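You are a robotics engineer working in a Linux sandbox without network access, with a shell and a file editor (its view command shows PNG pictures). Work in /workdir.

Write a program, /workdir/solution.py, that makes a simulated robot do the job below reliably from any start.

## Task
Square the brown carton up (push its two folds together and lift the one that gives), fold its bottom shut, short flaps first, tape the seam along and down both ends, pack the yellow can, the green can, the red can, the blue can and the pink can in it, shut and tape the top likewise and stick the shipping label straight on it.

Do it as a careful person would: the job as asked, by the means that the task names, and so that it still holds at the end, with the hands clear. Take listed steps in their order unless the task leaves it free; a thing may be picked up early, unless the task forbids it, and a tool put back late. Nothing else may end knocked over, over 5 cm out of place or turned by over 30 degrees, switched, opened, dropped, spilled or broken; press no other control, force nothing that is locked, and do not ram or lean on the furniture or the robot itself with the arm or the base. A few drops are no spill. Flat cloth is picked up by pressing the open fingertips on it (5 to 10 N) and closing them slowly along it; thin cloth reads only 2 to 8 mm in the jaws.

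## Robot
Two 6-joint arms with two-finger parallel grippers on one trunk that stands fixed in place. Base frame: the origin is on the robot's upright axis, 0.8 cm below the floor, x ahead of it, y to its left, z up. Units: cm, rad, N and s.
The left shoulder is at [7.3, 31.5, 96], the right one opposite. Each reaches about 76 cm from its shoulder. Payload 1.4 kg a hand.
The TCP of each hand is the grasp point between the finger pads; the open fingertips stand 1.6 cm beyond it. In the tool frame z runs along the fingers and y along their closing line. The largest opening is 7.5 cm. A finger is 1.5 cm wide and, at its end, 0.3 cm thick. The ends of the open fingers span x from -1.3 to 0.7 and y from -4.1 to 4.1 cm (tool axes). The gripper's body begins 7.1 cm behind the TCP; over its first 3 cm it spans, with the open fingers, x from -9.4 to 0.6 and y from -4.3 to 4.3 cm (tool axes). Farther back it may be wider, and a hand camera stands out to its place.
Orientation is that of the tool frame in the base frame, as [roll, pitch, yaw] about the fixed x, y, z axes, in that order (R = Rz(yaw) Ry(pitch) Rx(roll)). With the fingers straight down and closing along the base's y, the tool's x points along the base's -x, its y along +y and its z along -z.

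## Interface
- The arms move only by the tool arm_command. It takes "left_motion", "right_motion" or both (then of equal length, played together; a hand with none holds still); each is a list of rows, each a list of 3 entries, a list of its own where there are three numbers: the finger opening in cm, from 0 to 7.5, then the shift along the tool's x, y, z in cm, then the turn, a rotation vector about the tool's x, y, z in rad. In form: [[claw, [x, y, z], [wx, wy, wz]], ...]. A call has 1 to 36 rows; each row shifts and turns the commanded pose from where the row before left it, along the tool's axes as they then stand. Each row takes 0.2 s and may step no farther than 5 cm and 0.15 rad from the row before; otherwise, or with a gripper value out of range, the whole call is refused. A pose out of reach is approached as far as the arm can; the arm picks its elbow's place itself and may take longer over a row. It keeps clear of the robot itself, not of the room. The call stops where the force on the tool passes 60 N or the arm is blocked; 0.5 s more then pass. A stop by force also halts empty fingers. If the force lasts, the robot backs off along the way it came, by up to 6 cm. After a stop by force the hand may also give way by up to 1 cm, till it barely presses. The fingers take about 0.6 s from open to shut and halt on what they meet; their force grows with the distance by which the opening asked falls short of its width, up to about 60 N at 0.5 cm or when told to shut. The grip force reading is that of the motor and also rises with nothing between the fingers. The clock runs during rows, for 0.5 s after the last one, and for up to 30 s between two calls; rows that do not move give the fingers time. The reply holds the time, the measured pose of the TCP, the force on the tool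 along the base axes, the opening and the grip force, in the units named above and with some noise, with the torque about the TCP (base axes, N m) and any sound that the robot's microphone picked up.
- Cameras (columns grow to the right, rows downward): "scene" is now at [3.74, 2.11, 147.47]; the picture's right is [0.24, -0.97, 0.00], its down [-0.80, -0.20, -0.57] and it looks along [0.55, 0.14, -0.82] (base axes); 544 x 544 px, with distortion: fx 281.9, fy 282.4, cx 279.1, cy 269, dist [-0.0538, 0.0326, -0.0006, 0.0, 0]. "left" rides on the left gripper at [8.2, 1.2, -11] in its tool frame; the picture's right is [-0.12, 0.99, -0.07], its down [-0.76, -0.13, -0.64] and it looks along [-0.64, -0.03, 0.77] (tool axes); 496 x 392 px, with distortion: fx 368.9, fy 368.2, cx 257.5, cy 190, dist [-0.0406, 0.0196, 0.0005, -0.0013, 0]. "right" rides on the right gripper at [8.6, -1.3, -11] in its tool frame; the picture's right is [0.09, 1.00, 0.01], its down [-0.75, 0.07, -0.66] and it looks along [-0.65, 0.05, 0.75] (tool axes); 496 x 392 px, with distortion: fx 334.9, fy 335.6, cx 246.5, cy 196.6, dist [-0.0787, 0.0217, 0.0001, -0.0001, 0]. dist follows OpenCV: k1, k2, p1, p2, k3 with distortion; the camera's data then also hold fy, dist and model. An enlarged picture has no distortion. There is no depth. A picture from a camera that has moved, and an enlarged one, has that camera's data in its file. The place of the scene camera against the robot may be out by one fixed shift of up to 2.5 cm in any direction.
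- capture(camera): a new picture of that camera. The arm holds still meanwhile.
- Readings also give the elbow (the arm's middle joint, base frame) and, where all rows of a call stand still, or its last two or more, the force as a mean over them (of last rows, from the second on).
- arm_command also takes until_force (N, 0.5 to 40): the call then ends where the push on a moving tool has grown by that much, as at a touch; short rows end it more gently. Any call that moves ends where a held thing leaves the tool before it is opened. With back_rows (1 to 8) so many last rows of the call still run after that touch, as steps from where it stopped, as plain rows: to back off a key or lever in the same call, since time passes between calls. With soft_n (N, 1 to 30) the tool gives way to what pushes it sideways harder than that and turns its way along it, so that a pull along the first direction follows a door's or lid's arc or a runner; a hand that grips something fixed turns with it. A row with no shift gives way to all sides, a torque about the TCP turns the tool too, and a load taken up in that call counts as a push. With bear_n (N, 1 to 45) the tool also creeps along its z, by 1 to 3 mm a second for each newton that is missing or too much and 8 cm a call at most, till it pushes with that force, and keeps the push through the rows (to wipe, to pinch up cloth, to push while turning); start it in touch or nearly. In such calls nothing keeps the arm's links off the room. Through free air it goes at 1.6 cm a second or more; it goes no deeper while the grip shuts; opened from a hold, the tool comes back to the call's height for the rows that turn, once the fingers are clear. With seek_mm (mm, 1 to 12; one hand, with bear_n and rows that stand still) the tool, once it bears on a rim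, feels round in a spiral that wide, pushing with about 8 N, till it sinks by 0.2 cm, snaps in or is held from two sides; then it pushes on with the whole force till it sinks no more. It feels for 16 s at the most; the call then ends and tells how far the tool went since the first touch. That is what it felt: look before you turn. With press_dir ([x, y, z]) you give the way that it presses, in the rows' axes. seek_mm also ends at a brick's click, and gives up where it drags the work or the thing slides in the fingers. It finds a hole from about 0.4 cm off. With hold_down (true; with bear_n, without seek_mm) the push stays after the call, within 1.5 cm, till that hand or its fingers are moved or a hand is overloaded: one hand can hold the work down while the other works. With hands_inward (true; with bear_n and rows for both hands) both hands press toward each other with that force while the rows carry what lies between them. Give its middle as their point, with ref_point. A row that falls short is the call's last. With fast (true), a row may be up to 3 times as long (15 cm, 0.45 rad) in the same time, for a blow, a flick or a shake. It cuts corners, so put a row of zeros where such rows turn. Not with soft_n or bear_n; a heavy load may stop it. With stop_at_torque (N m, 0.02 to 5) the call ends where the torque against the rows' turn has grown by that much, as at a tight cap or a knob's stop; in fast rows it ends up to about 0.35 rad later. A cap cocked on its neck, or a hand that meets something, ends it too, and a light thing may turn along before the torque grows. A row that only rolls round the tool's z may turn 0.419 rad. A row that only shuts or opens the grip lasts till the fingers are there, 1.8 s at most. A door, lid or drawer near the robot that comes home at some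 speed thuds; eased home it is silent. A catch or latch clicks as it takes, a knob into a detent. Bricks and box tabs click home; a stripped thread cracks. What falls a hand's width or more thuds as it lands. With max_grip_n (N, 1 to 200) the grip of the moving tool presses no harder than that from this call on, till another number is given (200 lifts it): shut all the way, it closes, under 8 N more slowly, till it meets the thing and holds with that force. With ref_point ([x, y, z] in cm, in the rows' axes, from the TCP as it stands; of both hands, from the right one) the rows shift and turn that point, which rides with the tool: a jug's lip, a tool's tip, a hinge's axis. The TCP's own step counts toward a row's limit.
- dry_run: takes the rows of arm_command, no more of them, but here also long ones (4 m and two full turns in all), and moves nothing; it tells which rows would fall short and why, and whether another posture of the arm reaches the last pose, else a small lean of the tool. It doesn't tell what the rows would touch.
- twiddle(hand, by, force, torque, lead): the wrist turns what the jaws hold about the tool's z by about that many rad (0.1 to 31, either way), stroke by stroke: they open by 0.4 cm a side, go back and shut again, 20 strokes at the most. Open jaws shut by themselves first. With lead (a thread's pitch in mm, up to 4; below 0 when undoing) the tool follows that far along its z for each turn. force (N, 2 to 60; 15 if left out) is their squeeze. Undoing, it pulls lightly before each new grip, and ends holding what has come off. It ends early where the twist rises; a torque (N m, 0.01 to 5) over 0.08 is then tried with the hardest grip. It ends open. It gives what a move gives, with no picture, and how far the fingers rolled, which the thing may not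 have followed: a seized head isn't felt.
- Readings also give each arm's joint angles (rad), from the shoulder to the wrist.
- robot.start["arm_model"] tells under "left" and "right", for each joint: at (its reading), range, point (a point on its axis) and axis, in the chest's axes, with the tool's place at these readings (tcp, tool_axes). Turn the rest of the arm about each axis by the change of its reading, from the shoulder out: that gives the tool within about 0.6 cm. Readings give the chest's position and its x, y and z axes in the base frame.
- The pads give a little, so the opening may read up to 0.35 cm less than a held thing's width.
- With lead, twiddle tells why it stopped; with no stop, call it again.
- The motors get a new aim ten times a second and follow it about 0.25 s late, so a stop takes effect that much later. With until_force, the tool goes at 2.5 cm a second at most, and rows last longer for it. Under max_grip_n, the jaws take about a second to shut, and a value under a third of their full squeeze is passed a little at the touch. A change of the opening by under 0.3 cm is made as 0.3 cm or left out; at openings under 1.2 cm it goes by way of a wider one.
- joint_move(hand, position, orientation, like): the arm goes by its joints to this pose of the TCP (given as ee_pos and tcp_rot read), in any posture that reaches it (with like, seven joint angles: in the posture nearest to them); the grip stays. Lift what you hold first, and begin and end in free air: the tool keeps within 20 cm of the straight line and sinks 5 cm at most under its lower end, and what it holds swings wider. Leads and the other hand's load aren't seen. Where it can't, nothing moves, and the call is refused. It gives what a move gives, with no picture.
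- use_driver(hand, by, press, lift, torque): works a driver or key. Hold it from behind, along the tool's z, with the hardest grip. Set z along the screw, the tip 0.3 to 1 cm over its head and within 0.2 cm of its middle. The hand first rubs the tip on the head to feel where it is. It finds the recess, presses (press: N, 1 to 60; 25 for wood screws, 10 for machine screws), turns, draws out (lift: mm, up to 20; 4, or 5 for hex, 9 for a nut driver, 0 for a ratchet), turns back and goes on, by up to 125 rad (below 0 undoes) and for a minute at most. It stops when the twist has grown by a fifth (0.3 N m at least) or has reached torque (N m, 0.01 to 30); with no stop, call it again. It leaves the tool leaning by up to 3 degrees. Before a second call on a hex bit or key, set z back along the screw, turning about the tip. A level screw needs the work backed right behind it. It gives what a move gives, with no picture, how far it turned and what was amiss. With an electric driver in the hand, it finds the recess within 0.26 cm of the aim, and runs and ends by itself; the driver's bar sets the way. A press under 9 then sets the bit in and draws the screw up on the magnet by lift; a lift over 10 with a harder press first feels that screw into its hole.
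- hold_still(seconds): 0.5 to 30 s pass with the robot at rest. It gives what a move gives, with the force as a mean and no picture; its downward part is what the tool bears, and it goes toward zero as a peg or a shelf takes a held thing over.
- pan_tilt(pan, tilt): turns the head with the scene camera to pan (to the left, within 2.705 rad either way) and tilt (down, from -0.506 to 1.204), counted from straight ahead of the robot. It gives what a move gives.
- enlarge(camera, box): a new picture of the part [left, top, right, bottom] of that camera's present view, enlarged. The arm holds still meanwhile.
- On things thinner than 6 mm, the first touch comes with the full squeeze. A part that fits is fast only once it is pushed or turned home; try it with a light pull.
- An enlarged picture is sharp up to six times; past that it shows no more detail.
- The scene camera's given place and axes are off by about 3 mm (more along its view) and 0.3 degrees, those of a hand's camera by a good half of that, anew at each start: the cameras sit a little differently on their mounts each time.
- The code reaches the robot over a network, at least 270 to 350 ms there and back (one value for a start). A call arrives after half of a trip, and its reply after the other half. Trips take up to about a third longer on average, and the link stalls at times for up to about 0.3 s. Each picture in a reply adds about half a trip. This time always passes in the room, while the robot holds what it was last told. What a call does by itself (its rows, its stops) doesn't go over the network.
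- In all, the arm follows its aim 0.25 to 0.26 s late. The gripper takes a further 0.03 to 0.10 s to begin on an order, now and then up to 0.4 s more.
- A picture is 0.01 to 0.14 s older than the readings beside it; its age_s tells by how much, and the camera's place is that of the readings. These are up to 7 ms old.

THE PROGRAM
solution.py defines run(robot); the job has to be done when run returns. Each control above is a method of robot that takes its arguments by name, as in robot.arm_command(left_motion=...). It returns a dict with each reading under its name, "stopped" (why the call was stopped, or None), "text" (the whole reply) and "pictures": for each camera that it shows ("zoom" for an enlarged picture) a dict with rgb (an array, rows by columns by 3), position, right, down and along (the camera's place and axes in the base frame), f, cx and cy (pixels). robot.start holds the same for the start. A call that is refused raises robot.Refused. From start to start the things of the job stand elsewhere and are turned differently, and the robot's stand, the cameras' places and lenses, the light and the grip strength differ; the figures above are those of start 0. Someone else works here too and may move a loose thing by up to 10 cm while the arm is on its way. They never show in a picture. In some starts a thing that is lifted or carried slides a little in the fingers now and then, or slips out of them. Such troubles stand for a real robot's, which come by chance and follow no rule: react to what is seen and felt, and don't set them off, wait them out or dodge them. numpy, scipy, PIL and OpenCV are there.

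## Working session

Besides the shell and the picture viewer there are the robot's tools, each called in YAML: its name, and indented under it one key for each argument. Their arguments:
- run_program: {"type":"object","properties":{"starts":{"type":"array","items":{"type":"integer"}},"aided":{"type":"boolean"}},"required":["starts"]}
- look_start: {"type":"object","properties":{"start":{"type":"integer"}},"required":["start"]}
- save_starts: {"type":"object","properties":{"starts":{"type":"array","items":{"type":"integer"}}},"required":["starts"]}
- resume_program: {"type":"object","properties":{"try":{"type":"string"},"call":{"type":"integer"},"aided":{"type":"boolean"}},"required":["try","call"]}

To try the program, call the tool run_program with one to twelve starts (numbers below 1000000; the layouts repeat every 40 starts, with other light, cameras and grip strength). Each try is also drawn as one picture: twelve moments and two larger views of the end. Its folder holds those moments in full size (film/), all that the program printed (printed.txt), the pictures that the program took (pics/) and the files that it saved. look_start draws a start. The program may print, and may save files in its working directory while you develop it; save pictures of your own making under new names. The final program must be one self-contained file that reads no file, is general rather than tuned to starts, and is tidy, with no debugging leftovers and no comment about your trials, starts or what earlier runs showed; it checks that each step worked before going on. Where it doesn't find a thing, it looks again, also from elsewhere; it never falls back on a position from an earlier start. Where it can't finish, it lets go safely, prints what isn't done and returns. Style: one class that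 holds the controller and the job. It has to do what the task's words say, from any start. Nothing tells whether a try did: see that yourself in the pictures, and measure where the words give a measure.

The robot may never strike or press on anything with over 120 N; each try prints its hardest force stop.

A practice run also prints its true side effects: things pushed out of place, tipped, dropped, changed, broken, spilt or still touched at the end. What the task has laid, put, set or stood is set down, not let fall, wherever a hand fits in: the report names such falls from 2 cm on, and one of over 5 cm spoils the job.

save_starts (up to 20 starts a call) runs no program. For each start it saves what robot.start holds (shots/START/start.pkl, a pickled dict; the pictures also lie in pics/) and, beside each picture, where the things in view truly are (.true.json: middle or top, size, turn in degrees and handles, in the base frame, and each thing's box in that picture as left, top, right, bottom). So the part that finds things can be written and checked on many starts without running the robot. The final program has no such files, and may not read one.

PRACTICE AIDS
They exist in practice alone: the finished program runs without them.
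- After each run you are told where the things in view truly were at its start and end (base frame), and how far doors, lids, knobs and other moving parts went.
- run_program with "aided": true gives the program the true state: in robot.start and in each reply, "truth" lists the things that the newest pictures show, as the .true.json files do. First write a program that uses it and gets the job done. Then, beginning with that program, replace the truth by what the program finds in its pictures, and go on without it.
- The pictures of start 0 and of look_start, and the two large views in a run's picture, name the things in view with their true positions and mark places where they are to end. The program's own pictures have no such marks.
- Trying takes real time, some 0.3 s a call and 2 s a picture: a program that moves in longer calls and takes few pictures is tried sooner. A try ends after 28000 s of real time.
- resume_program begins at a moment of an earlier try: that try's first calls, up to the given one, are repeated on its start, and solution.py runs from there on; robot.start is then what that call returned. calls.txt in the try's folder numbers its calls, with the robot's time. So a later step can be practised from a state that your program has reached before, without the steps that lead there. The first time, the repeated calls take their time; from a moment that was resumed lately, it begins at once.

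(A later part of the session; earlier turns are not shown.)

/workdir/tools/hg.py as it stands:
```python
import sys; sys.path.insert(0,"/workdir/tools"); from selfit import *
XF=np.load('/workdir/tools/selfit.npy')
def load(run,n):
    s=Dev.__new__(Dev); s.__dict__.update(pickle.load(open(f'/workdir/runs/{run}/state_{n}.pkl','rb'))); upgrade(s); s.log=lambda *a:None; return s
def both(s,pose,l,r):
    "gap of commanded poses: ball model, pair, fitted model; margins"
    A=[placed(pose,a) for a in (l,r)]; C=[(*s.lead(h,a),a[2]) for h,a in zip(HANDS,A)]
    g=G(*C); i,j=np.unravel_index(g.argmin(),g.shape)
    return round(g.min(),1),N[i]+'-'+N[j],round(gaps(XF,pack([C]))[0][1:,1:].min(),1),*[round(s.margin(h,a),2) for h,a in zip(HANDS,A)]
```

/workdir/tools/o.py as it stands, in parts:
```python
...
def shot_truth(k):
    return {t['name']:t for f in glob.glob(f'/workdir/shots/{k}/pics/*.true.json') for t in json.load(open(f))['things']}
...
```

View /tmp/m.jpg

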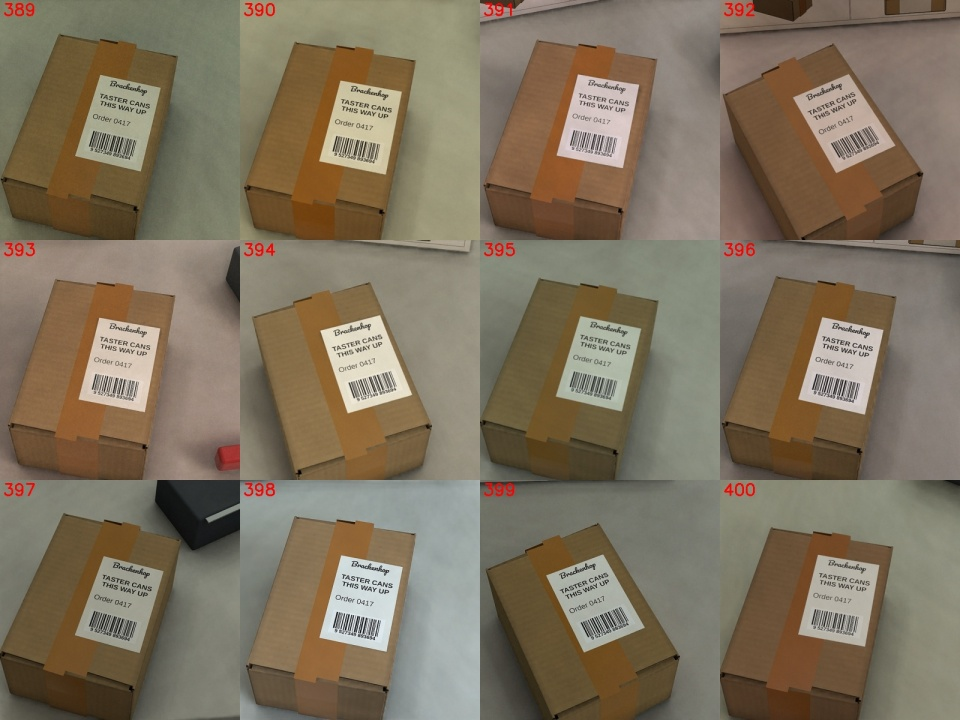

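```bash
cd /workdir && for k in 394 400; do echo == $k; grep -n -B14 -A6 "does not follow\|out of reach" runs/132_start$k/log.txt | cut -d: -f2- | cut -c1-170; done; cat src/90_run.py
```

```text
== 394
198-[436] way 1.0 3.5
199-[438] short [-1.6 -1.2  0. ] [ 0.3 -0.8 -0. ]
200-[439] short [0.1 0.1 0. ] [ 0.3 -0.3 -0. ]
201-[441] see carton [36.1  4.7 85.8 -9.  92.  -4.   1.  -1.   0. ] 0.96 T ft1 lw87 rt-1
202-[444] see carton [36.2  4.7 85.8 -9.  91.  -4.   1.  -1.   0. ] 0.96 T ft1 lw87 rt-1
203-[444] way 1.0 6.5
204-[446] short [-0.6 -0.3 -0. ] [ 1.4 -2.  -0. ]
205-[447] short [-0.3 -0.4 -0. ] [-0.2  0.  -0. ]
206-[449] see carton [36.1  5.5 85.8 -3.  91.  -4.   1.  -1.   0. ] 0.93 T ft1 lw87 rt-1
207-[452] see carton [36.   5.4 85.8 -3.  93.  -4.   1.  -1.   0. ] 0.93 T ft1 lw87 rt-1
208-[452] way 1.0 6.5
209-[454] short [ 0.  -0.2 -0. ] [ 1.  -1.9 -0. ]
210-[455] short [-0.1 -0.1 -0. ] [ 0.2  0.  -0. ]
211-[457] see carton [35.7  5.2 85.8  3.  93.  -4.   1.  -1.   0. ] 0.93 T ft1 lw87 rt-1
[457] TROUBLE the carton does not follow the hands
213-[466] SEARCH carton
214-[468] see carton [35.7  5.1 85.8  3.  93.  -4.   1.   5.   0. ] 0.97 T 
215-[468] spill 0.03
216-[469] see carton [  57.5    3.9   85.8  -12.    93.  -214.    45.    -6.    20. ] 0.71 T 
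217-[469] spill 0.21
218-[470] see carton [  57.     9.5   85.8   18.    93.  -214.    45.    14.     0. ] 0.76 T 
== 400
126-[278] squeezed | l [42.9  7.8 86.6] lag [-0.3 -0.1  0.2] F [ -2. -11.  -0.] w 0.0 | r [39.  -7.4 86.7] lag [0.1 0.1 0.4] F [ 3. 11. -1.] w 3.17
127-[281] rolled | l [ 42.6   7.2 103.8] lag [-0.6 -0.3 -0.2] F [ -1. -10.   2.] w 0.0 | r [ 38.8  -7.4 103.5] lag [-0.1  0.1 -0.5] F [3. 9. 1.] w 3.2
128-[282] rolled TRUE babo=90 frbo=90 frto=1 lebo=92 lewa=87 ribo=93 ([40.3, -7.8, 101.5], 171.0, 89) [41.4, -0.1, 96.6]
129-[283] expect the carton has slid in the hands [-0.5 -0.2 -0.2] [0.  0.2 0.5]
130-[285] see carton [ 41.3  -0.2  86.4 -16.   92.    0.    0.    0.    0. ] 0.97 T ft1 rt1
131-[285] CHECKPOINT turn_carton  t 599.4
132-[288] see carton [ 41.3  -0.2  86.4 -16.   92.    0.    0.    0.    0. ] 0.95 T ft1 rt1
133-[294] see carton [ 38.2   9.2  86.4 -18.   93.    0.    0.    0.    0. ] 0.96 T ft1 rt1
134-[294] CHECKPOINT pack_can yellow t 619.6
135-[296] see yellow can [71.4  31.5  79.1   0.    0.    2.83  8.35] 0.67 off [0.5 0.9 0.1 0. ]
136-[297] see yellow can [71.4  31.5  79.1   0.    0.    2.83  8.35] 0.0 off [0.5 0.9 0.1 0. ]
137-[297] SEARCH yellow can
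138-[300] see yellow can [70.1  30.9  79.1   0.    0.    2.83  8.35] 0.71 off [-0.8  0.3  0.1  0. ]
139-[300] spill 0.0
[300] TROUBLE the yellow can is out of reach
141-[308] SEARCH carton
142-[310] see carton [ 38.5   9.3  86.4 -18.   93.   -2.    3.   -2.    2. ] 0.98 T rt1
143-[310] spill 0.01
144-[311] see carton [ 47.1 -51.6  86.4 -48.   93.   99.  100.  100.  100. ] 0.01 T rt1
145-[311] spill 0.03
146-[312] see carton [ 83.1  27.   86.4  13.   93.  100.   82.    7.   32. ] 0.24 T rt1

    # ------------------------------------------------------------------ the job

    def on_bench(self, x, y, yaw):
        """A pose of the standing carton, near the place of work."""
        return vec(self.bench[0] + x, self.bench[1] + y, self.carton[0][2]), turn(2, rad(yaw))

    def let_go(self):
        """Eases off, puts back what the hands carry, and takes them out of the way."""
        with suppress(RuntimeError):
            self.move(**{hand: (*self.pose(hand), self.aim[hand][2], NIL) for hand in HANDS})
        hands = sorted(HANDS, key=lambda hand: -self.tip(hand)[2])
        for hand in hands:
            with suppress(RuntimeError):
                self.grip(0 if self.held[hand] else np.clip(self.opening(hand) + 1.5, 3, 7.5), hand)
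                self.nudge(hand, np.clip(self.table + 29 - self.tip(hand)[2], 0, 12) * Z)
            self.take_over(hand, self.aim[hand][2], True)
        for hand in hands:
            name = self.held[hand]['name'] if self.held[hand] else ''
            if name == 'tape gun':
                self.put_gun_down(self.gun)
            elif name.endswith('can'):
                self.travel(hand, changed(self.held[hand]['from'], 11 * Z, 0))
                self.set_can_down(hand, name.split()[0], self.held[hand]['from'], 7.5)
                self.nudge(hand, 7 * Z)
            self.park(hand)

    def attempt(self, step, *arguments, tries=3):
        """Runs a step; where it fails, lets go, looks at everything again and begins the step anew."""
        for left in range(tries)[::-1]:
            try:
                self.save(step.__name__ + ' ' + ' '.join(a for a in arguments if isinstance(a, str)))  #DEV
                return step(*arguments)
            except RuntimeError as trouble:
                self.log('TROUBLE', trouble)  #DEV
                if not left:
                    raise
                print(f'Trying again: {trouble}.')
            self.let_go()
            self.see_flaps()
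            for colour in SLOTS:
                if colour not in self.packed and colour not in self.obstacles:
                    self.see_can(colour, None, any_lean=True)

    def lay_carton_open(self):
        if self.shear < 5:
            self.make_room()
        self.save('room')  #DEV
        self.open_carton()

    def square_up(self):
        self.attempt(self.lay_carton_open, tries=7)
        self.attempt(self.stand_carton_up)
        self.attempt(self.true_carton_up)

    def fold_bottom_long_flaps(self):
        self.turn_carton(self.on_bench(-0.5, -1, -16))
        self.fold_first_bottom_long_flap()
        self.fold_last_long_flap()

    def shut_bottom(self):
        self.attempt(self.fold_bottom_short_flaps)
        self.attempt(self.fold_bottom_long_flaps)

    def tape(self):
        self.take_gun()
        self.see_gun_in_hand()
        self.hold_flaps_shut()
        self.tape_seam()
        self.put_gun_down(self.gun if self.gun_aside else self.gun_home)

    def pack_cans(self):
        self.attempt(self.turn_carton, self.on_bench(*PACKING_PLACE))
        for colour in SLOTS:
            self.attempt(self.pack_can, colour, tries=4)

    def shut_top(self):
        if self.flaps[2] < CREASED:
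            self.slide_carton(self.on_bench(-1.3, 5.5, 7))
            self.splay_long_flaps()
            self.save('splayed')  #DEV
            self.fold_top_short_flaps()
            self.save('shorts')  #DEV
            self.fold_first_top_long_flap()
            self.save('long')  #DEV
        self.slide_carton(self.on_bench(0.5, 0, -16))
        self.fold_last_long_flap()

    def stick_label(self):
        self.attempt(self.lay_label)
        self.attempt(self.press_label, tries=2)

    def steps(self):
        def attempts(step):
            return lambda: self.attempt(step)

        return {'measuring the arms': self.calibrate, 'finding the things': self.survey,
                'squaring the carton up': self.square_up, 'folding its bottom shut': self.shut_bottom,
                'taping the bottom': attempts(self.tape), 'turning the carton over': attempts(self.turn_carton_over),
                'packing the cans': self.pack_cans, 'folding the top shut': attempts(self.shut_top),
                'taping the top': attempts(self.tape), 'putting the tape gun back': attempts(self.put_gun_back),
                'sticking the label on': self.stick_label}

    def work(self):
        steps = self.steps()
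        try:
            for name in list(steps):
                steps[name]()
                del steps[name]
            print('The carton is packed, taped and labelled.')
        except (RuntimeError, self.robot.Refused) as trouble:
            print(f'Stopped: {trouble}. Not done: {", ".join(steps)}.')
            self.log('FAILED |', trouble)  #DEV
            with suppress(RuntimeError, self.robot.Refused):
                self.let_go()


def run(robot):
    CartonPacker(robot).work()
```

```bash
cd /workdir; ls -d runs/*start162 runs/*start2 runs/*start42 2>/dev/null; python3 - <<'E'
import sys; sys.path.insert(0,"/workdir/tools")
from hg import *; from o import *
for n,t in shot_truth(2).items(): print(n,{k:v for k,v in t.items() if k in('middle','top','turn','turn_deg','turned')})
E
```

```text
runs/064_start2
runs/101_start162
yellow can {}
brown carton inside {'top': [27.5, -16.1, 81.4]}
green can {}
red can {}
blue can {}
pink can {}
shipping label {}
brown carton back top flap {}
brown carton front top flap {}
brown carton left top flap {}
brown carton back wall {}
brown carton left wall {}
leaflet {}
brown carton back bottom flap {}
brown carton front bottom flap {}
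brown carton left bottom flap {}
```

look_start:
  start: 402

```text
t: 0.0
left_ee_pos: [30.73, 37.44, 97.92]
left_tcp_rot: [3.131, -0.019, -3.14]
left_ft_force: [-0.7, 0.5, 0.5]
left_wrist_torque: [0.01, 0.0, -0.05]
left_opening: 7.5
left_gripper_force: 0.1
left_joint angles: [-0.241, 0.122, 0.0, 1.7, 1.333, 1.587, -0.239]
left_elbow: [11.11, 31.32, 122.21]
right_ee_pos: [29.93, -25.62, 98.03]
right_tcp_rot: [3.133, 0.002, 3.142]
right_ft_force: [0.8, -0.8, -0.7]
right_wrist_torque: [-0.02, -0.01, -0.04]
right_opening: 7.5
right_gripper_force: 0.0
right_joint angles: [0.148, 0.051, 0.0, 1.772, 1.316, 1.562, 0.148]
right_elbow: [9.31, -29.51, 122.41]
chest position: [-0.02, 0.01, 95.98]
chest axes: [[1.0, 0.0003, 0.0], [-0.0003, 1.0, 0.0], [0.0, 0.0, 1.0]]
head pan, tilt: [-0.653, 1.077]
pictures: runs/133_start402/pics/000_scene.png, runs/133_start402/pics/000_right.png, runs/133_start402/pics/000_left.png
```

View /workdir/runs/133_start402/pics/000_scene.png

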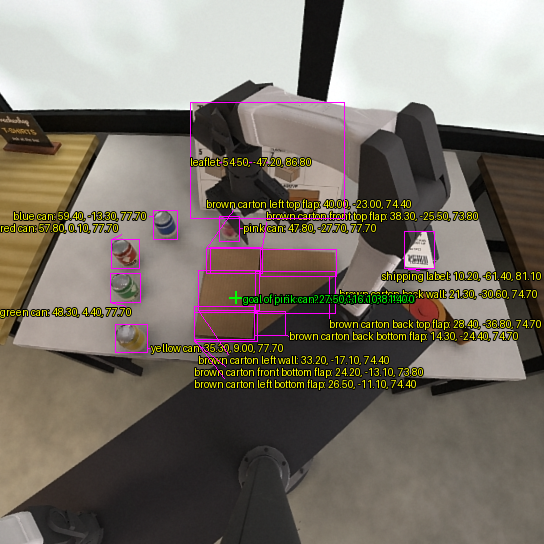

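```bash
cd /workdir && ls runs/101_start162/film | head -20 | tr '\n' ' '; cat runs/133_start402/pics/*.true.json 2>/dev/null | head -c 600; python3 - <<'E'
import sys; sys.path.insert(0,"/workdir/tools")
from hg import *; from o import *
for n,t in shot_truth(2).items(): print(n,{k:v for k,v in t.items() if k not in('name','box')})
E
```

```text
00_0s.png 01_6s.png 02_25s.png 03_38s.png 04_52s.png 05_74s.png 06_91s.png 07_108s.png 08_122s.png 09_138s.png 10_158s.png 11_176s.png yellow can {'centre': [35.3, 9.0, 77.7], 'size': [5.3, 5.3, 8.1], 'yaw': 56.0, 'tilt': 0, 'foot_top_z': [73.6, 81.7]}
brown carton inside {'top': [27.5, -16.1, 81.4], 'size': [19.8, 13.8], 'yaw': -131.0}
green can {'centre': [48.3, 4.4, 77.7], 'size': [5.3, 5.3, 8.1], 'yaw': -50.0, 'tilt': 0, 'foot_top_z': [73.6, 81.7]}
red can {'centre': [57.8, 0.1, 77.7], 'size': [5.3, 5.3, 8.1], 'yaw': -101.0, 'tilt': 0, 'foot_top_z': [73.6, 81.7]}
blue can {'centre': [59.4, -13.3, 77.7], 'size': [5.3, 5.3, 8.1], 'yaw': 35.0, 'tilt': 0, 'foot_top_z': [73.6, 81.7]}
pink can {'centre': [47.8, -27.7, 77.7], 'size': [5.3, 5.3, 8.1], 'yaw': -63.0, 'tilt': 0, 'foot_top_z': [73.6, 81.7]}
shipping label {'centre': [10.2, -61.4, 81.1], 'size': [7.6, 11.4, 0.0], 'yaw': -131.0, 'tilt': 0, 'foot_top_z': [81.0, 81.2]}
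brown carton back top flap {'centre': [28.4, -36.8, 74.7], 'handles': [[30.6, -38.8, 74.7]], 'moves': 'turns', 'axis': [0.66, 0.75, 0.0], 'pivot': [25.5, -34.3, 74.7], 'now': 0.0, 'shut_open': [90.0, 0.0]}
brown carton front top flap {'centre': [38.3, -25.5, 73.8], 'handles': [[40.5, -27.5, 73.8]], 'moves': 'turns', 'axis': [-0.66, -0.75, 0.0], 'pivot': [35.4, -23.0, 73.8], 'now': 0.0, 'shut_open': [90.0, 0.0]}
brown carton left top flap {'centre': [40.0, -23.0, 74.4], 'handles': [[42.2, -25.0, 74.4]], 'moves': 'turns', 'axis': [0.66, 0.75, -0.03], 'pivot': [37.1, -20.5, 74.4], 'now': 0.0, 'shut_open': [90.0, 0.0]}
brown carton back wall {'centre': [21.3, -30.6, 74.7], 'moves': 'turns', 'axis': [-0.75, 0.66, 0.0], 'pivot': [14.4, -38.5, 74.5], 'now': 178.0, 'shut_open': [90.0, 0.0]}
brown carton left wall {'centre': [33.2, -17.1, 74.4], 'moves': 'turns', 'axis': [-0.75, 0.66, 0.0], 'pivot': [28.2, -22.7, 74.5], 'now': 2.0, 'shut_open': [90.0, 0.0]}
leaflet {'centre': [54.5, -47.2, 86.8], 'size': [42.0, 19.3, 26.5], 'yaw': -131.0, 'tilt': 0, 'foot_top_z': [73.6, 100.1]}
brown carton back bottom flap {'centre': [14.3, -24.4, 74.7], 'handles': [[9.8, -25.0, 74.7]], 'moves': 'turns', 'axis': [-0.66, -0.75, 0.0], 'pivot': [17.1, -26.9, 74.7], 'now': 0.0, 'shut_open': [90.0, 0.0]}
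brown carton front bottom flap {'centre': [24.2, -13.1, 73.8], 'handles': [[24.2, -8.6, 73.8]], 'moves': 'turns', 'axis': [0.66, 0.75, 0.0], 'pivot': [27.0, -15.7, 73.8], 'now': 0.0, 'shut_open': [90.0, 0.0]}
brown carton left bottom flap {'centre': [26.5, -11.1, 74.4], 'handles': [[22.6, -11.0, 74.5]], 'moves': 'turns', 'axis': [-0.66, -0.75, 0.03], 'pivot': [29.3, -13.7, 74.4], 'now': 0.0, 'shut_open': [90.0, 0.0]}
```

```bash
cd /workdir && cat src/constants.py src/50_square.py
```

```text
# Looks, against the colour of the table: least and most hue, saturation and brightness
LOOKS = {'card': ((8, 0.24, -1), (46, 2, 9)), 'tape': ((16, 0.5, -1), (42, 2, 9)),
         'yellow': ((37, 0.33, -1), (72, 2, 9)), 'green': ((90, 0.16, -1), (170, 2, 9)),
         'red': ((-14, 0.35, -1), (21, 2, 9)), 'blue': ((195, 0.2, -1), (255, 2, 9)),
         'pink': ((-65, 0.13, -1), (0, 0.6, 9)), 'black': ((-99, -1, -1), (999, 2, 0.7)),
         'white': ((-99, -1, 0.7), (999, 0.25, 9)), 'any': ((-99, -1, -1), (999, 2, 9))}
USUAL_TABLE = 74

# The carton. Its frame has x along the seam and lies in the middle of the upper rim; while the carton is
# flat or on its side, it lies on the table under the middle of the lower long wall.
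LENGTH, WIDTH, HEIGHT, FLAP, BOARD = 21.2, 15.2, 11.1, 7.5, 0.37
LEVER = 5.7  # from a flap's hinge to the finger that folds it
CREASED = 30  # the least angle at which a flap rests that has been folded
SPRINGING = (75, 60, 45, 30)  # the angles by which a finger follows a flap back up

# The cans. A can's frame lies in its top, with z along its axis.
# Their places in the carton: x and y, and the heading, tilt and lean that keep the hand off the flaps
SLOTS = {'yellow': (6.8, -3.6, 180, 44, 11), 'green': (-0.2, -3.6, 180, -3, 11), 'red': (-7, -3.6, 180, -3, 11),
         'blue': (3.9, 3.9, 90, 3, 0), 'pink': (-3.9, 3.9, 90, 3, 0)}
PACKING_PLACE = -3, 9, -18  # the carton's x, y and yaw against the place of work
CAN_TILTS = (0, 15, 30, 45, 55, 63, 90, 110, 125, 135, -45, -55, -63, -90)  # of the fingers against a can's axis
# Radius and depth, as shares of a can's, of the rings between its pale and its painted bands
CAN_RINGS = vec((1, 0.9), (1, 0.84), (1, 0.81), (1, 0.635), (1, 0.235), (1, 0.17), (0.85, 0.04), (0.85, 0))

# The tape gun. Its frame lies in its middle, with x along the handle toward the roll.
GUN_ROLLER, GUN_ROLL, GUN_GRIP = vec(14.15, -5.05, 0), vec(3.4, 0.85, 0), vec(-6.2, -1.75, -0.7)
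GUN_PARTS = {'gun handle': (vec(-9.05, -1.75, 0), vec(6.15, 1, 1.6)), 'gun roll': (GUN_ROLL, vec(5.1, 5.1, 2.9)),
             'gun nose': (vec(11.5, -3.5, 0), vec(3.8, 2.8, 2.9))}
GUN_BALLS = np.array([(-14, -1.75, 0, 1.6), (-11, -1.75, 0, 1.6), (13, -4, 0, 3), (9.5, -3, 0, 3)]
                     + [(3.4 + 3 * np.cos(a), 0.85 + 3 * np.sin(a), 0, 3) for a in np.arange(6) * np.pi / 3])
# What is heard of a whole strip, with the carton's edges marked: tape rips off the roll, and snaps where it ends
WHOLE_STRIP = r'rip rip edge (rip ){6,}edge rip .*snap'

# The shipping label. Its frame lies in its middle, with x from the free end toward the feeder.
LABEL, FEEDER, FEEDER_MIDDLE = vec(11.4, 7.6, 0), vec(10.8, 11.8, 7.5), vec(2.95, 0, -3.75)

    # ------------------------------------------------------------------ squaring up

    @staticmethod
    def at_fold(hand, x, z, force=NIL):
        """Shut fingers that point down and in at a fold of the flat carton."""
        return touch(vec(x, 0, z), frame(-SIDE[hand] * X - Z, -Y), 0, force)

    def squaring_zone(self, pose):
        """Balls that cover the room needed to slide the flat carton to a pose, open it and work on it."""
        sheet = np.array([(x, y, 0.5) for x in np.linspace(-9, 24, 9) for y in np.linspace(-11.5, 11.5, 7)])
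        sweep = np.vstack([p + sheet @ axes.T for p, axes in (between(self.carton, pose, t) for t in (0.35, 0.7, 1))])
        overhang = pose[0] + np.array([(-18, y, 9) for y in range(-12, 13, 4)]) @ pose[1].T
        arms = [self.balls_at(hand, placed(pose, self.at_fold(hand, x, 0.8))) for hand, x in zip(HANDS, (-12, 27))]
        later = self.bench + vec((0, 0, 16), (-8, 14, 5), (-2, 12, 5), (5, 10, 5))
        return (np.vstack([sweep, overhang, later, arms[0][0], arms[1][0]]),
                np.r_[[2.5] * (len(sweep) + len(overhang)), 18, 8, 8, 8, arms[0][1], arms[1][1]])

    def squaring_place(self):
        """The place for the flat carton that is near the bench and has the fewest things in the way."""
        def cost(pose):
            gaps = self.gaps(self.squaring_zone(pose), 'table', 'carton')
            margin = min(self.margin(hand, placed(pose, self.at_fold(hand, x, 3))) for hand, x in zip(HANDS, (-11, 27)))
            return (sum(4 * (gap < 1) if name in SLOTS else 5 * max(2 - gap, 0) ** 2 for name, gap in gaps.items())
                    + 100 * max(0.33 - margin, 0) + norm(pose[0] - self.bench - 4 * Y)
                    + 0.3 * abs(deg(yaw_of(pose)) + 90))

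        return min(((self.bench + vec(x, y, 0), turn(2, rad(yaw))) for x in (-1, 1, 3, 5) for y in range(-2, 23, 2)
                    for yaw in (-105, -97, -90, -83, -75)), key=cost)

    def make_room(self):
        """Puts aside what is in the way, and slides the flat carton to where both hands get at its folds."""
        for _ in range(4):
            place = self.squaring_place()
            if min(self.gaps(self.squaring_zone(place))[part] for part in GUN_PARTS) < 0.3 and not self.gun_aside:
                self.lay_gun_aside()
                place = self.squaring_place()
            zone = self.squaring_zone(place)
            self.log('place', place[0], deg(yaw_of(place)), {k: round(float(v), 1) for k, v in self.gaps(zone, 'table', 'carton').items() if v < 2})  #DEV
            for colour in sorted(SLOTS, key=lambda name: -self.cans[name][0][1]):
                x, y, _ = self.cans[colour][0]
                if self.gaps(zone)[colour] < 1 or y < 20 and x < 60:
                    self.shift_can(colour, zone)
            self.slide_flat_carton(place)
            room = min(self.gaps(self.squaring_zone(self.carton), 'table', 'carton').values())
            self.log('room', room, apart(self.carton, place))  #DEV
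            if apart(self.carton, place) < (3.5 if room > 0.2 else 1):
                return
        raise RuntimeError('the flat carton does not slide')

    def slide_flat_carton(self, place):
        def press(hand, height, force=0):
            point = vec(7.5 + 13 * SIDE[hand], np.clip(36 - start[0][0], -4.5, 7), height)
            to_base = (ARMS[hand][1] - start[0]) @ start[1] - point
            return touch(point, downward(np.arctan2(to_base[1], to_base[0]), 3), 0, -force * Z)

        def drag(hand):
            way = [placed(between(self.carton, place, t), press(hand, 0.8, 6)) for t in np.linspace(0, 1, 7)]
            pull = way[-1][0] - way[0][0]
            return [changed(aim, force=aim[3] + pull / max(norm(pull) / 3, 1)) for aim in way]

        start = self.carton
        self.approach(**{hand: partial(press, hand, 6) for hand in HANDS})
        self.move_both(self.carton, press, [(1,), (0.8, 6)])
        self.move(**{hand: drag(hand) for hand in HANDS})
        self.catch_up()
        self.move_both(place, press, [(1,), (8,)])
        self.carton = place
        self.see_carton()

    def approach(self, **aims):
        """Takes the hands to aims in the carton's frame, and follows if the carton has been moved meanwhile."""
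        for _ in range(4):
            before = self.carton
            for hand, aim in aims.items():
                self.travel(hand, aim(), self.carton)
            self.see_carton()
            if apart(self.carton, before) < 1.2:
                return
        raise RuntimeError('the carton does not stay in its place')

    def open_carton(self):
        """Pushes the folds together and lifts the one that gives till the carton is past square."""
        def brace(force):
            return self.at_fold('left', -10.5, level['left'], vec(force, 0, -2 - force / 7))

        def lift(angle, force):
            fold = 10.3 * X + turn(1, -rad(angle)) @ X * 15
            height = level['right'] + fold[2] - angle / 400
            return self.at_fold('right', fold[0], height, -force * unit(fold + 10.6 * X))

        def squeeze(steps, **options):
            self.move(self.carton, left=[brace(force * np.cos(rad(angle) / 2.5)) for angle, force in steps],
                      right=[lift(*step) for step in steps], **options)
            return norm(self.tip('left') - self.tip('right'))

        outside = {'left': -12, 'right': 27.5}
        self.approach(**{hand: lambda hand=hand: self.at_fold(hand, outside[hand], 8) for hand in HANDS})
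        self.move(self.carton, **{hand: self.at_fold(hand, outside[hand], -0.5, -2 * Z) for hand in HANDS})
        self.expect('a hand does not get down to its fold', *HANDS)
        if abs(self.tip('left')[2] - self.tip('right')[2]) > 0.7:
            raise RuntimeError('a hand has come down on something')
        self.set_table(np.mean([self.tip(hand)[2] for hand in HANDS]))
        level, start = {hand: self.tip(hand)[2] - self.table for hand in HANDS}, self.shear
        self.log('level', self.table, level)  #DEV
        level['right'] += self.fold_height
        self.move(self.carton, 0.5, right=changed(lift(start, 0), 2.2 * X))
        level['right'] -= self.lag('right')[2]
        self.move(self.carton, 0.5, left=changed(brace(0), 0.1 * Z), right=lift(start, 0))
        span = squeeze([(start, 9)])
        self.show('seated')  #DEV
        if max(norm(self.lag(hand)) for hand in HANDS) > 1.8:
            self.fold_height -= 0.15
            raise RuntimeError('the fingers miss the folds')
        most = np.interp(start, (5, 18), (32, 20))
        squeeze([(start, most), (start + 4, most), (start + 8, 0.8 * most), (start + 17, 17)], step=0.4)
        given = span - squeeze([(max(30, start + 20), 11), (48, 9)], step=1)
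        self.show('lifted %.1f' % given)  #DEV
        if not 1.3 < given < 4.7:
            if given < 1.3:
                squeeze([(start, 12)], step=1)
                self.fold_height += 0.2
            raise RuntimeError('the fold does not give')
        squeeze([(angle, np.interp(angle, (50, 70), (7, 5))) for angle in np.linspace(56, 104, 6)], step=1, dwell=2)
        self.show('104'); self.snap('104', self.carton[0] + 7 * Z, 25)  #DEV
        x, y, z = self.carton[0] + self.carton[1][:, 0] * max(self.carton[0][1] - 5, 0)
        self.carton = vec(max(x, self.bench[0] + 0.7), y, z), self.carton[1]
        self.move(self.carton, 1, left=changed(brace(0), 0.4 * Z, force=4 * X), right=lift(100, 5))
        self.move(self.carton, 1, left=brace(0), right=[lift(90, 2), lift(75, 1), lift(60, 0)])
        self.move(self.carton, left=[self.at_fold('left', -12, 1.5), self.at_fold('left', -14, 8)],
                  right=[changed(lift(60, 0), vec(3, 0, 1.5)), changed(lift(60, 0), vec(4.5, 0, 4.5))])
        self.shear = 55
        self.see_carton()
        if self.shear < 40:
            raise RuntimeError('the carton does not stay open')

    def stand_carton_up(self):
        """Takes the lying tube by its upper bottom flap and tips it onto its top flaps."""
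        def pinch(tipped, pitch, lift, opening=0):
            fingers = turn(0, -rad(pitch)) @ Z
            hinge = turn(0, -rad(tipped)) @ vec(slant, -HEIGHT - FLAP, across)
            return vec(0, foot, lift) + hinge - 5.5 * fingers, frame(fingers, X), opening, NIL

        if self.stance != 'lying':
            return
        foot, slant, across = HEIGHT / 2 + FLAP, WIDTH * np.cos(rad(self.shear)), WIDTH * np.sin(rad(self.shear))
        self.park('left')
        self.approach(right=lambda: changed(pinch(0, 120, 0.5, 4), -5.5 * Y))
        self.move(self.carton, 2, right=[changed(pinch(0, 120, -0.8, 4), -4.5 * Y), pinch(0, 120, -2.3, 4)])
        self.move(self.carton, 0.5, right=pinch(0, 115, 0.3), dwell=1)
        if self.opening('right') < 0.12:
            raise RuntimeError('the fingers missed the flap')
        axes = turn(2, rad(-45 - self.shear / 2))
        goal = (self.bench - axes @ vec(slant / 2, foot + across / 2, 0), axes)
        self.move(step=2, right=[placed(between(self.carton, goal, t), pinch(tipped, pitch, 1.5))
                                 for tipped, pitch, t in ((20, 118, 0.2), (38, 135, 0.6), (60, 160, 1))])
        self.move(goal, 1, right=[pinch(60, 160, 0), pinch(75, 160, 0), pinch(90, 158, 0)])
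        self.grip(5, 'right')
        self.nudge('right', -6 * self.aim['right'][1][:, 2])
        self.stance, self.carton = 'bottom up', (self.bench + (HEIGHT + FLAP) * Z, axes)
        self.see_carton()

    def true_carton_up(self):
        """Shears the standing tube by its short flaps until it springs back to square."""
        def pinch(hand, shear, height, opening):
            half = turn(2, rad(shear - 90) / 2)
            return half.T @ X * SIDE[hand] * LENGTH / 2 + (6 + height) * Z, half @ frame(0.5 * Y - Z, -Y), opening, NIL

        def at_flap(hand, height):
            return placed((NIL, turn(2, rad(self.shear - 90) / 2)), pinch(hand, self.shear, height, 5))

        beyond = 53
        for slack in (4.5, 7, 9):
            self.approach(**{hand: partial(at_flap, hand, 5) for hand in HANDS[::-1]})
            self.move_both(self.carton, at_flap, [(4,), (0,)])
            self.pinch_flaps(*HANDS)
            way = np.sign(90 - self.shear)
            self.carton, self.shear = (self.bench + vec(-2, 0, HEIGHT + FLAP), turn(2, -np.pi / 2)), 90
            shearing = [(90 + way * beyond * share, 1, 0) for share in (0, 0.5, 1)]
            self.move_both(self.carton, pinch, shearing, spin=0.08, dwell=2)
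            self.snap('sheared', self.carton[0])  #DEV
            self.move_both(self.carton, pinch, shearing[1::-1] + [(90, 0, 0)], spin=0.08)
            self.grip(4, *HANDS)
            self.move_both(self.carton, pinch, [(90, 5, 4)])
            self.see_carton()
            if abs(self.shear - 91) < slack:
                return
            beyond = 57 if np.sign(90 - self.shear) == way else 30
        raise RuntimeError('the carton does not stay square')
```

```bash
cd /workdir && cat src/10_motion.py
```

```text
    # ------------------------------------------------------------------ readings

    def call(self, name, **arguments):
        reply = getattr(self.robot, name)(**arguments)
        self.reading.update(reply)
        self.sounds += ''.join(sound + ' ' for sound in re.findall(r'\b(rip|snap)\b', reply['text']))
        return reply

    def opening(self, hand):
        return self.reading[hand + '_opening']

    def read_pose(self, hand):
        return (vec(*self.reading[hand + '_ee_pos']),
                Rotation.from_euler('xyz', self.reading[hand + '_tcp_rot']).as_matrix())

    def joint_error(self, hand, q):
        """What the joints' readings lack: zero errors, sag and play."""
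        neck, axes = links(ARMS[hand], q)[3]
        lever = jacobian(ARMS[hand], q, neck + axes @ vec(1, 0, 6))[2]
        return self.joint_offset[hand] - JOINT_SAG * lever - JOINT_PLAY * self.last_way[hand]

    def joints(self, hand):
        q = inverse(ARMS[hand], *self.read_pose(hand))[0]
        return q + self.joint_error(hand, q)

    def pose(self, hand):
        return forward(self.arm[hand], self.joints(hand))

    def tip(self, hand, pose=None):
        """The point that works: between the fingertips, or on the thing held."""
        p, axes = (pose or self.pose(hand))[:2]
        return p + axes @ (self.held[hand]['tip'] if self.held[hand] else FINGERTIP)

    def lag(self, hand):
        """Where the working point is, seen from where it is meant to be."""
        return self.tip(hand) - self.tip(hand, self.aim[hand])

    # ------------------------------------------------------------------ motion

    def take_over(self, hand, opening, reset=False):
        """Goes on from where the hand is. The robot does so after a stop; else it has to be reset."""
        self.commanded[hand] = self.read_pose(hand)
        if reset:
            with suppress(self.robot.Refused):
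                self.call('joint_move', hand=hand, position=self.reading[hand + '_ee_pos'],
                          orientation=self.reading[hand + '_tcp_rot'])
        self.posture[hand] = self.joints(hand)
        self.aim[hand] = (*self.pose(hand), float(np.clip(opening, 0, 7.5)), NIL)

    def within_reach(self, hand, aim):
        """The aim, leant a little about its working point if the arm would hardly reach it otherwise."""
        def leant(spin):
            return tip + rotation(spin) @ (aim[0] - tip), rotation(spin) @ aim[1], *aim[2:]

        tip, lean = self.tip(hand, aim), NIL
        for _ in range(6):
            margin = self.margin(hand, leant(lean))
            if margin > 0.09:
                break
            slope = vec(*[self.margin(hand, leant(lean + 0.01 * axis)) - margin for axis in EYE]) / 0.01
            lean = lean + slope * (0.1 - margin) / (slope @ slope + 1e-6)
            lean = lean / max(norm(lean) / 0.4, 1)
        self.leant = max(getattr(self, 'leant', 0), deg(norm(lean)))  #DEV
        return leant(lean)

    def lead(self, hand, aim):
        """The pose to command so that the soft joints reach the aim against friction, load and force."""
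        p, axes, _, force = self.within_reach(hand, aim)
        q = np.clip(inverse(self.arm[hand], p, axes)[0], JOINT_LOW, JOINT_HIGH)
        friction = vec(4.5, 0.39 * norm((p - axes @ WRIST_TO_TCP - ARMS[hand][1])[:2]), 10, 8, 7, 7) / 1000
        self.last_way[hand] = np.clip(self.last_way[hand] + 2 * (q - self.posture[hand]) / friction, -1, 1)
        self.posture[hand], self.aim[hand] = q, aim
        torque = force @ jacobian(self.arm[hand], q, self.tip(hand, aim))
        if self.held[hand]:
            torque += self.held[hand]['weight'] * jacobian(self.arm[hand], q, p + axes @ self.held[hand]['middle'])[2]
        q = q - self.joint_error(hand, q) + friction * self.last_way[hand] + torque / JOINT_STIFFNESS
        q[2] = max(q[2], 0.3)
        return forward(ARMS[hand], np.clip(q, JOINT_LOW + 0.02, JOINT_HIGH - 0.02))

    def rows_for(self, aims):
        """Rows of arm_command that take the hands on to their next aims."""
        steps = {}
        for hand, aim in aims.items():
            p, axes = self.commanded[hand]
            self.commanded[hand] = new = self.lead(hand, aim)
            steps[hand] = (float(aim[2]), (new[0] - p) @ axes, rotvec_of(axes.T @ new[1]))
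        n = 1 + int(max(max(norm(shift) / 4.9, norm(spin) / 0.148) for _, shift, spin in steps.values()))
        return [{hand: [opening, (shift @ rotation(spin * i / n) / n).tolist(), (spin / n).tolist()]
                 for hand, (opening, shift, spin) in steps.items()} for i in range(n)]

    def play(self, paths):
        """Runs lists of closely spaced aims, one list a hand."""
        aims = [dict(zip(paths, step)) for step in zip(*paths.values())]
        rows, done = [], 0
        while rows or done < len(aims):
            while done < len(aims) and len(rows) < 36:
                rows += [(done, row) for row in self.rows_for(aims[done])]
                done += 1
            batch, rows = rows[:36], rows[36:]
            reply = self.call('arm_command', **{h + '_motion': [row[h] for _, row in batch] for h in paths})
            trouble = reply['stopped'] or ('out of reach' if 'out of reach' in reply['text'] else None)
            if trouble:
                loss = re.search(r'row (\d+) \((\w+) hand\): the held thing left', trouble)
                for hand in paths:
                    self.take_over(hand, batch[0][1][hand][0], not loss)
                if not loss:
                    raise RuntimeError(f'a move failed: {trouble}')
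                if self.held[loss[2]]:
                    name, self.held[loss[2]] = self.held[loss[2]]['name'], None
                    raise RuntimeError(f'the {name} slipped out of the hand')
                rows, done = [], min(batch[min(int(loss[1]), len(batch)) - 1][0] + 1, len(aims) - 1)

    def move(self, pose=(NIL, EYE), step=1.5, spin=0.1, dwell=0, **ways):
        """Straight moves of left and right through an aim or a list of them, given in the frame of a pose.

        Step and spin are the most for a row; dwell is a number of rows at rest after the move.
        """
        ways = {hand: [self.aim[hand]] + [placed(pose, aim) for aim in (way if isinstance(way, list) else [way])]
                for hand, way in ways.items()}
        paths = {hand: [] for hand in ways}
        for k in range(1, max(map(len, ways.values()))):
            legs = {hand: (way[min(k, len(way)) - 1], way[min(k, len(way) - 1)]) for hand, way in ways.items()}
            n = 1 + int(max(max(norm(b[0] - a[0]) / step, norm(rotvec_of(a[1].T @ b[1])) / spin,
                                norm(b[3] - a[3]) / 3) for a, b in legs.values()) - 1e-6)
            for hand, (a, b) in legs.items():
                paths[hand] += [(*between(a, b, t), b[2], a[3] + (b[3] - a[3]) * t) for t in np.arange(1, n + 1) / n]
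        self.play({hand: path + path[-1:] * dwell for hand, path in paths.items()})

    def move_both(self, pose, aim_of, waypoints, **options):
        """Both hands through aim_of(hand, *waypoint)."""
        self.move(pose, **{hand: [aim_of(hand, *w) for w in waypoints] for hand in HANDS}, **options)

    def expect(self, trouble, *hands, within=2.2):
        """Fails if something has kept a hand from its aim."""
        self.log('expect', trouble, *[self.lag(hand).round(1) for hand in hands])  #DEV
        if any(norm(self.lag(hand)) > within for hand in hands):
            self.snap('trouble', self.carton[0])  #DEV
            raise RuntimeError(trouble)

    def catch_up(self):
        """Leads both hands on along the table by as much as they trail, till they are where they were meant to be."""
        goals = {hand: self.tip(hand, self.aim[hand]) for hand in HANDS}
        for _ in range(3):
            short = {hand: (goals[hand] - self.tip(hand)) * LEVEL for hand in HANDS}
            self.log('short', *[v.round(1) for v in short.values()])  #DEV
            if max(map(norm, short.values())) < 0.8:
                break
            self.move(step=0.7, **{hand: changed(aim, short[hand], force=aim[3]) for hand, aim in self.aim.items()})

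    def nudge(self, hand, shift, step=1.5):
        self.move(step=step, **{hand: changed(self.aim[hand], shift)})

    def grip(self, opening, *hands):
        self.move(dwell=2, **{hand: changed(self.aim[hand], opening=opening) for hand in hands})

    def margin(self, hand, *aims):
        """How far the joints stay from their limits in all of the aims."""
        return min(inverse(self.arm[hand], *aim[:2])[1] for aim in aims)

    def balls_at(self, hand, *aims):
        """Middles and radii of balls that cover the arm in all of the aims."""
        postures = np.array([inverse(self.arm[hand], *aim[:2])[0] for aim in aims])
        points, radii = arm_balls(self.arm[hand], postures, hand_balls(aims[0][2]))
        return points.reshape(-1, 3), np.tile(radii, len(aims))

    def gaps(self, balls, *ignored):
        """The gap between some balls and each obstacle."""
        return {name: (box_gap(balls[0], box) - balls[1]).min()
                for name, box in [*self.obstacles.items(), *enumerate(TRUNK)] if name not in ignored}

    def clearance(self, hand, postures, opening):
        """Least gap from the arm and its load to the other arm, the trunk and the obstacles.

        The wrist also has to stay ahead of the shoulder, or the arm would swing round.
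        """
        def balls(h, w):
            return np.vstack([hand_balls(w)] + ([self.held[h]['balls']] if self.held[h] else []))

        other, postures = OTHER[hand], np.atleast_2d(postures)
        (shoulder, upper), _, _, (neck, _), _ = links(self.arm[hand], postures)
        points, radii = arm_balls(self.arm[hand], postures, balls(hand, opening))
        others, their_radii = arm_balls(self.arm[other], self.posture[other][None], balls(other, self.aim[other][2]))
        gap = (norm(points[:, :, None] - others[0], axis=-1) - their_radii).min(-1) - 1
        for box in TRUNK + list(self.obstacles.values()):
            gap = np.minimum(gap, box_gap(points, box))
        return np.minimum((gap - radii).min(1), np.cross(neck - shoulder, upper[:, :, 1])[:, 2] - 6)

    def route(self, hand, start, goal, opening):
        """Postures that lead from start to goal round the obstacles."""
        def distance(a, b):
            return norm((a - b) * JOINT_LEVER, axis=-1)

        def free(a, b):
            q = np.linspace(a, b, int(distance(a, b) / 2) + 2)
            needed = np.minimum(ends[0] + 0.15 * distance(q, start), ends[1] + 0.15 * distance(q, goal)) - 0.2
            return (self.clearance(hand, q, opening) > np.minimum(2.5, needed)).all()

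        ends = self.clearance(hand, [start, goal], opening)
        if free(start, goal):
            return [start, goal]
        random = np.random.default_rng(int(self.reading['t']))
        trees, found = ([[start]], [[goal]]), []
        for i in range(2000):
            q = start + (goal - start) * random.uniform(-0.1, 1.1)
            q = q + random.normal(size=6) * random.uniform(2, 12 + i / 40) / JOINT_LEVER
            q = np.clip(q, JOINT_LOW + vec(0.1, 0.1, 0.5, 0.1, 0.1, 0.1), JOINT_HIGH - 0.1)
            if self.clearance(hand, q, opening)[0] < 2.5:
                continue
            grown = []
            for tree in trees:
                for path in tree[:1] + sorted(tree[1:], key=lambda branch: distance(branch[-1], q))[:1]:
                    if free(path[-1], q):
                        tree.append(path + [q])
                        grown.append(tree[-1])
                        break
            if len(grown) == 2:
                found.append(np.array(grown[0] + grown[1][-2::-1]))
            if found and i > 80:
                return min(found, key=lambda way: distance(way[1:], way[:-1]).sum())
        raise RuntimeError(f'the {hand} arm finds no free way')

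    def travel(self, hand, aim, pose=(NIL, EYE), tries=3):
        """Goes through free air to an aim, making up for rows that fall short. The fingers move half way there."""
        goal, margin = inverse(self.arm[hand], *self.within_reach(hand, placed(pose, aim))[:2])
        if margin < 0:
            raise RuntimeError(f'the {hand} arm does not reach')
        before = self.aim[hand][2]
        way = self.route(hand, self.posture[hand], goal, max(aim[2], before))
        poses = []
        for a, b in zip(way, way[1:]):
            p, axes = forward(self.arm[hand], np.linspace(a, b, 21))
            spins = rotvec_of(axes[:-1].transpose(0, 2, 1) @ axes[1:])
            n = 1 + int(20 * max(norm(np.diff(p, axis=0), axis=1).max() / 4.3, norm(spins, axis=1).max() / 0.13))
            poses += zip(*forward(self.arm[hand], np.linspace(a, b, n + 1)[1:]))
        try:
            self.play({hand: [(*stop, before if i < len(poses) // 2 else aim[2], NIL) for i, stop in enumerate(poses)]})
        except RuntimeError as trouble:
            if tries == 1 or 'out of reach' not in str(trouble):
                raise
            self.travel(hand, aim, pose, tries - 1)

    def park(self, *hands):
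        for hand in hands:
            if norm(self.posture[hand] - PARKED) > 0.1:
                self.travel(hand, (*forward(self.arm[hand], PARKED), 0 if self.held[hand] else 7.5, NIL))
```

```bash
cd /workdir && sed -n 1,100p src/60_tape.py; sed -n 50,102p src/shapes.py
```

```text
    # ------------------------------------------------------------------ taping

    @staticmethod
    def gun_grasp(way):
        """The aim (gun frame) at the handle: 1 is the grasp for taping, -1 has the hand the other way round."""
        return GUN_GRIP + (way - 1) * 0.7 * X, frame(vec(0.4 - 0.11 * way, 0, -1), way * X), 5.5, NIL

    def way_to_grip_gun(self, pose):
        return 1 if self.margin('right', placed(pose, self.gun_grasp(1))) > -0.15 else -1

    def room_for_gun(self, pose):
        """How far it would lie from the other things and from the table's edge."""
        balls = pose[0] + GUN_BALLS[:, :3] @ pose[1].T, GUN_BALLS[:, 3]
        return min(3, *self.gaps(balls, 'table', *GUN_PARTS).values(), *[self.inside_table(p) - 2 for p in balls[0]])

    def lay_gun_aside(self):
        """Lays it well to the right of the work, pointing the way that suits taping."""
        def cost(pose):
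            return (norm(pose[0] - self.gun[0]) + 1.5 * pose[0][1] - 30 * self.room_for_gun(pose)
                    + 300 * max(0.25 - self.margin('right', placed(pose, self.gun_grasp(1))), 0))

        self.grip_gun(self.way_to_grip_gun(self.gun))
        places = product(range(28, 50, 3), range(-46, -29, 3), (-80, -95))
        self.put_gun_down(min(((vec(x, y, self.gun[0][2]), turn(2, rad(yaw))) for x, y, yaw in places), key=cost))
        self.gun_aside = True

    def put_gun_back(self):
        """Lays it where it was found, or just beside that if the carton stands too close."""
        p, axes = home = self.gun_home or self.gun
        for slack in (3.7, 3.8, 4.2):
            if norm(self.gun[0] - p) > slack or self.gun[1][:, 0] @ axes[:, 0] < np.cos(rad(15)):
                self.grip_gun(self.way_to_grip_gun(home))
                poses = [(vec(p[0], p[1] - shift, self.gun[0][2]), axes) for shift in (0, 0.7, 1.4, 2.1)]
                self.put_gun_down(max(poses, key=lambda pose: min(self.room_for_gun(pose), 0.7)))

    def take_gun(self):
        if self.way_to_grip_gun(self.gun) < 0:
            self.lay_gun_aside()
        self.grip_gun(1)

    def crowding(self, aim):
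        """By how much the right hand comes too close to the trunk."""
        return np.clip(2.3 - self.gaps(self.balls_at('right', changed(aim, opening=5.5)))[0], 0, 3.2)

    def grip_gun(self, way):
        """Lifts it by its handle. Near the trunk, the hand leans, and comes and goes aslant."""
        p, axes, opening, _ = grasp = self.gun_grasp(way)
        for _ in range(4):
            before = self.gun
            lean = turn(0, self.crowding(placed(before, grasp)) / 8 * before[1][1, 0])
            aim, away = (p, lean @ axes, opening, NIL), before[1] @ lean @ lean @ Z
            self.travel('right', changed(aim, 9 * lean @ Z), self.gun)
            self.see_gun('right')
            if apart(self.gun, before) < 2 and self.aim['right'][2] == opening:
                self.gun_home = self.gun_home or self.gun
                self.move(self.gun, 2, right=[changed(aim, 5 * lean @ Z), aim])
                self.grip(0, 'right')
                if 1.5 < self.opening('right') < 3.2:
                    self.hold_gun_at(p, axes)
                    for part in GUN_PARTS:
                        del self.obstacles[part]
                    self.nudge('right', 12 * away)
                    return
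                self.grip(opening, 'right')
                self.nudge('right', 9 * away)
        raise RuntimeError('the tape gun could not be gripped')

    def hold_gun_at(self, p, axes):
        """Notes the tool's pose in the gun's frame."""
        self.held['right'] = {'name': 'tape gun', 'grasp': (p, axes, 0, NIL), 'tip': (GUN_ROLLER - p) @ axes,
                              'weight': 4.5, 'middle': (vec(2, -0.5, 0) - p) @ axes,
                              'balls': np.c_[(GUN_BALLS[:, :3] - p) @ axes, GUN_BALLS[:, 3]]}

    def see_gun_in_hand(self):
        """Notes how far the gun has pivoted between the fingers, which takes its roller off the seam."""
        def shape(x, eye):
            return gun_shape(placed(self.pose('right'), (*undone((p, turn(1, x[3]) @ axes)), 0, NIL)))[:4]

        self.travel('right', self.roller_at(14.5, 6, 12), self.carton)
        (p, axes, _, _), roller = self.held['right']['grasp'], self.tip('right')
        self.held['right'] = None
        guesses = [np.r_[roller, pivot] for pivot in (0, -0.15, 0.15)]
        numbers, share = self.match(self.picture(at=roller, half=14), shape, guesses, 0, np.diag([0, 0, 0, 0.1]))
        self.log('pivot', deg(numbers[3]), share)  #DEV
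        self.hold_gun_at(p, turn(1, numbers[3] * (share > 0.78)) @ axes)

    def put_gun_down(self, pose):
        grasp = self.held['right']['grasp']
        self.gun = pose[0] + self.crowding(placed(pose, grasp)) * X, pose[1]
        self.travel('right', changed(grasp, 11 * Z), self.gun)
        self.move(self.gun, right=changed(grasp, 1.5 * Z))
        self.move(self.gun, 0.5, right=changed(grasp, 0.3 * Z))
        self.held['right'] = None
        self.move(self.gun, right=grasp, dwell=2)
        self.grip(5, 'right')
        self.nudge('right', 9 * Z)
        self.see_gun('right')
        if apart(self.gun, self.gun_home) < 1.3:
            self.gun_home = None
    rings = CAN_RINGS * vec(radius, -height)
    parts = [(drum(*rings[k:k + 2]), colour if k % 2 else None) for k in range(len(rings) - 1)]
    return laid(pose, parts[::1 if pose[1][:, 2] @ (eye - pose[0]) > -height / 2 else -1])


def gun_shape(pose):
    roll, roller = drum((5.35, -2.4), (5.35, 2.4)), drum((1.2, -2.4), (1.2, 2.4))
    run = np.array([(x, y, z) for x, y in ((8, 3.6), (13.1, -5.6)) for z in (-2.4, 2.4)])
    middle, half = GUN_PARTS['gun handle']
    return laid(pose, [(GUN_ROLLER + roller, None), (run, 'tape'), (GUN_ROLLER + roller[24:], 'black'),
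                       (GUN_ROLL + roll, 'tape'), (corners((middle, EYE, half)), 'red'),
                       (GUN_ROLL + roll[24:], 'tape'), (GUN_ROLL + drum((3.7, 2.4)), 'red')])


def label_shape(pose):
    """The feeder and the label."""
    return laid(pose, [(corners((FEEDER_MIDDLE, EYE, FEEDER / 2)), 'black'), (corners((NIL, EYE, LABEL / 2)), 'white')])


def likeness(tints, look):
    """From -1 to 1, how much each pixel has a look; a dark one tells little of a colour."""
    least, most = LOOKS[look]
    margin = np.clip((np.minimum(tints - least, most - tints) / (4, 0.07, 0.12)).min(2), -1, 1)
    return np.float32(margin if look == 'black' else margin * np.clip(tints[..., 2] / 0.4, 0, 1) ** 2)


def around(guess, reach, step):
    """The guess, and copies of it with its first two numbers spread over a disc."""
    line = np.arange(-reach, reach + 0.1, step)
    return [guess] + [np.r_[guess[:2] + shift, guess[2:]] for shift in product(line, line) if norm(shift) <= reach]


def turned(guess, angles):
    """Copies of a guess with other yaws, the least turned first."""
    return [np.r_[guess[:3], guess[3] + rad(angle), guess[4:]] for angle in sorted(angles, key=abs)]


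def climb(score, count):
    """Pattern search from zero for the numbers with the highest score."""
    x = np.zeros(count)
    best = score(x)
    for scale in (0.4, 1, 0.5, 0.25, 0.12, 0.06, 0.03):
        for _ in range(12):
            start = x
            for k in range(count + 1):
                way = scale * np.eye(count)[k] if k < count else x - start
                for trial in (x + way, x - way):
                    if (value := score(trial)) > best:
                        best, x = value, trial
                        break
            if x is start:
                break
    return x
```

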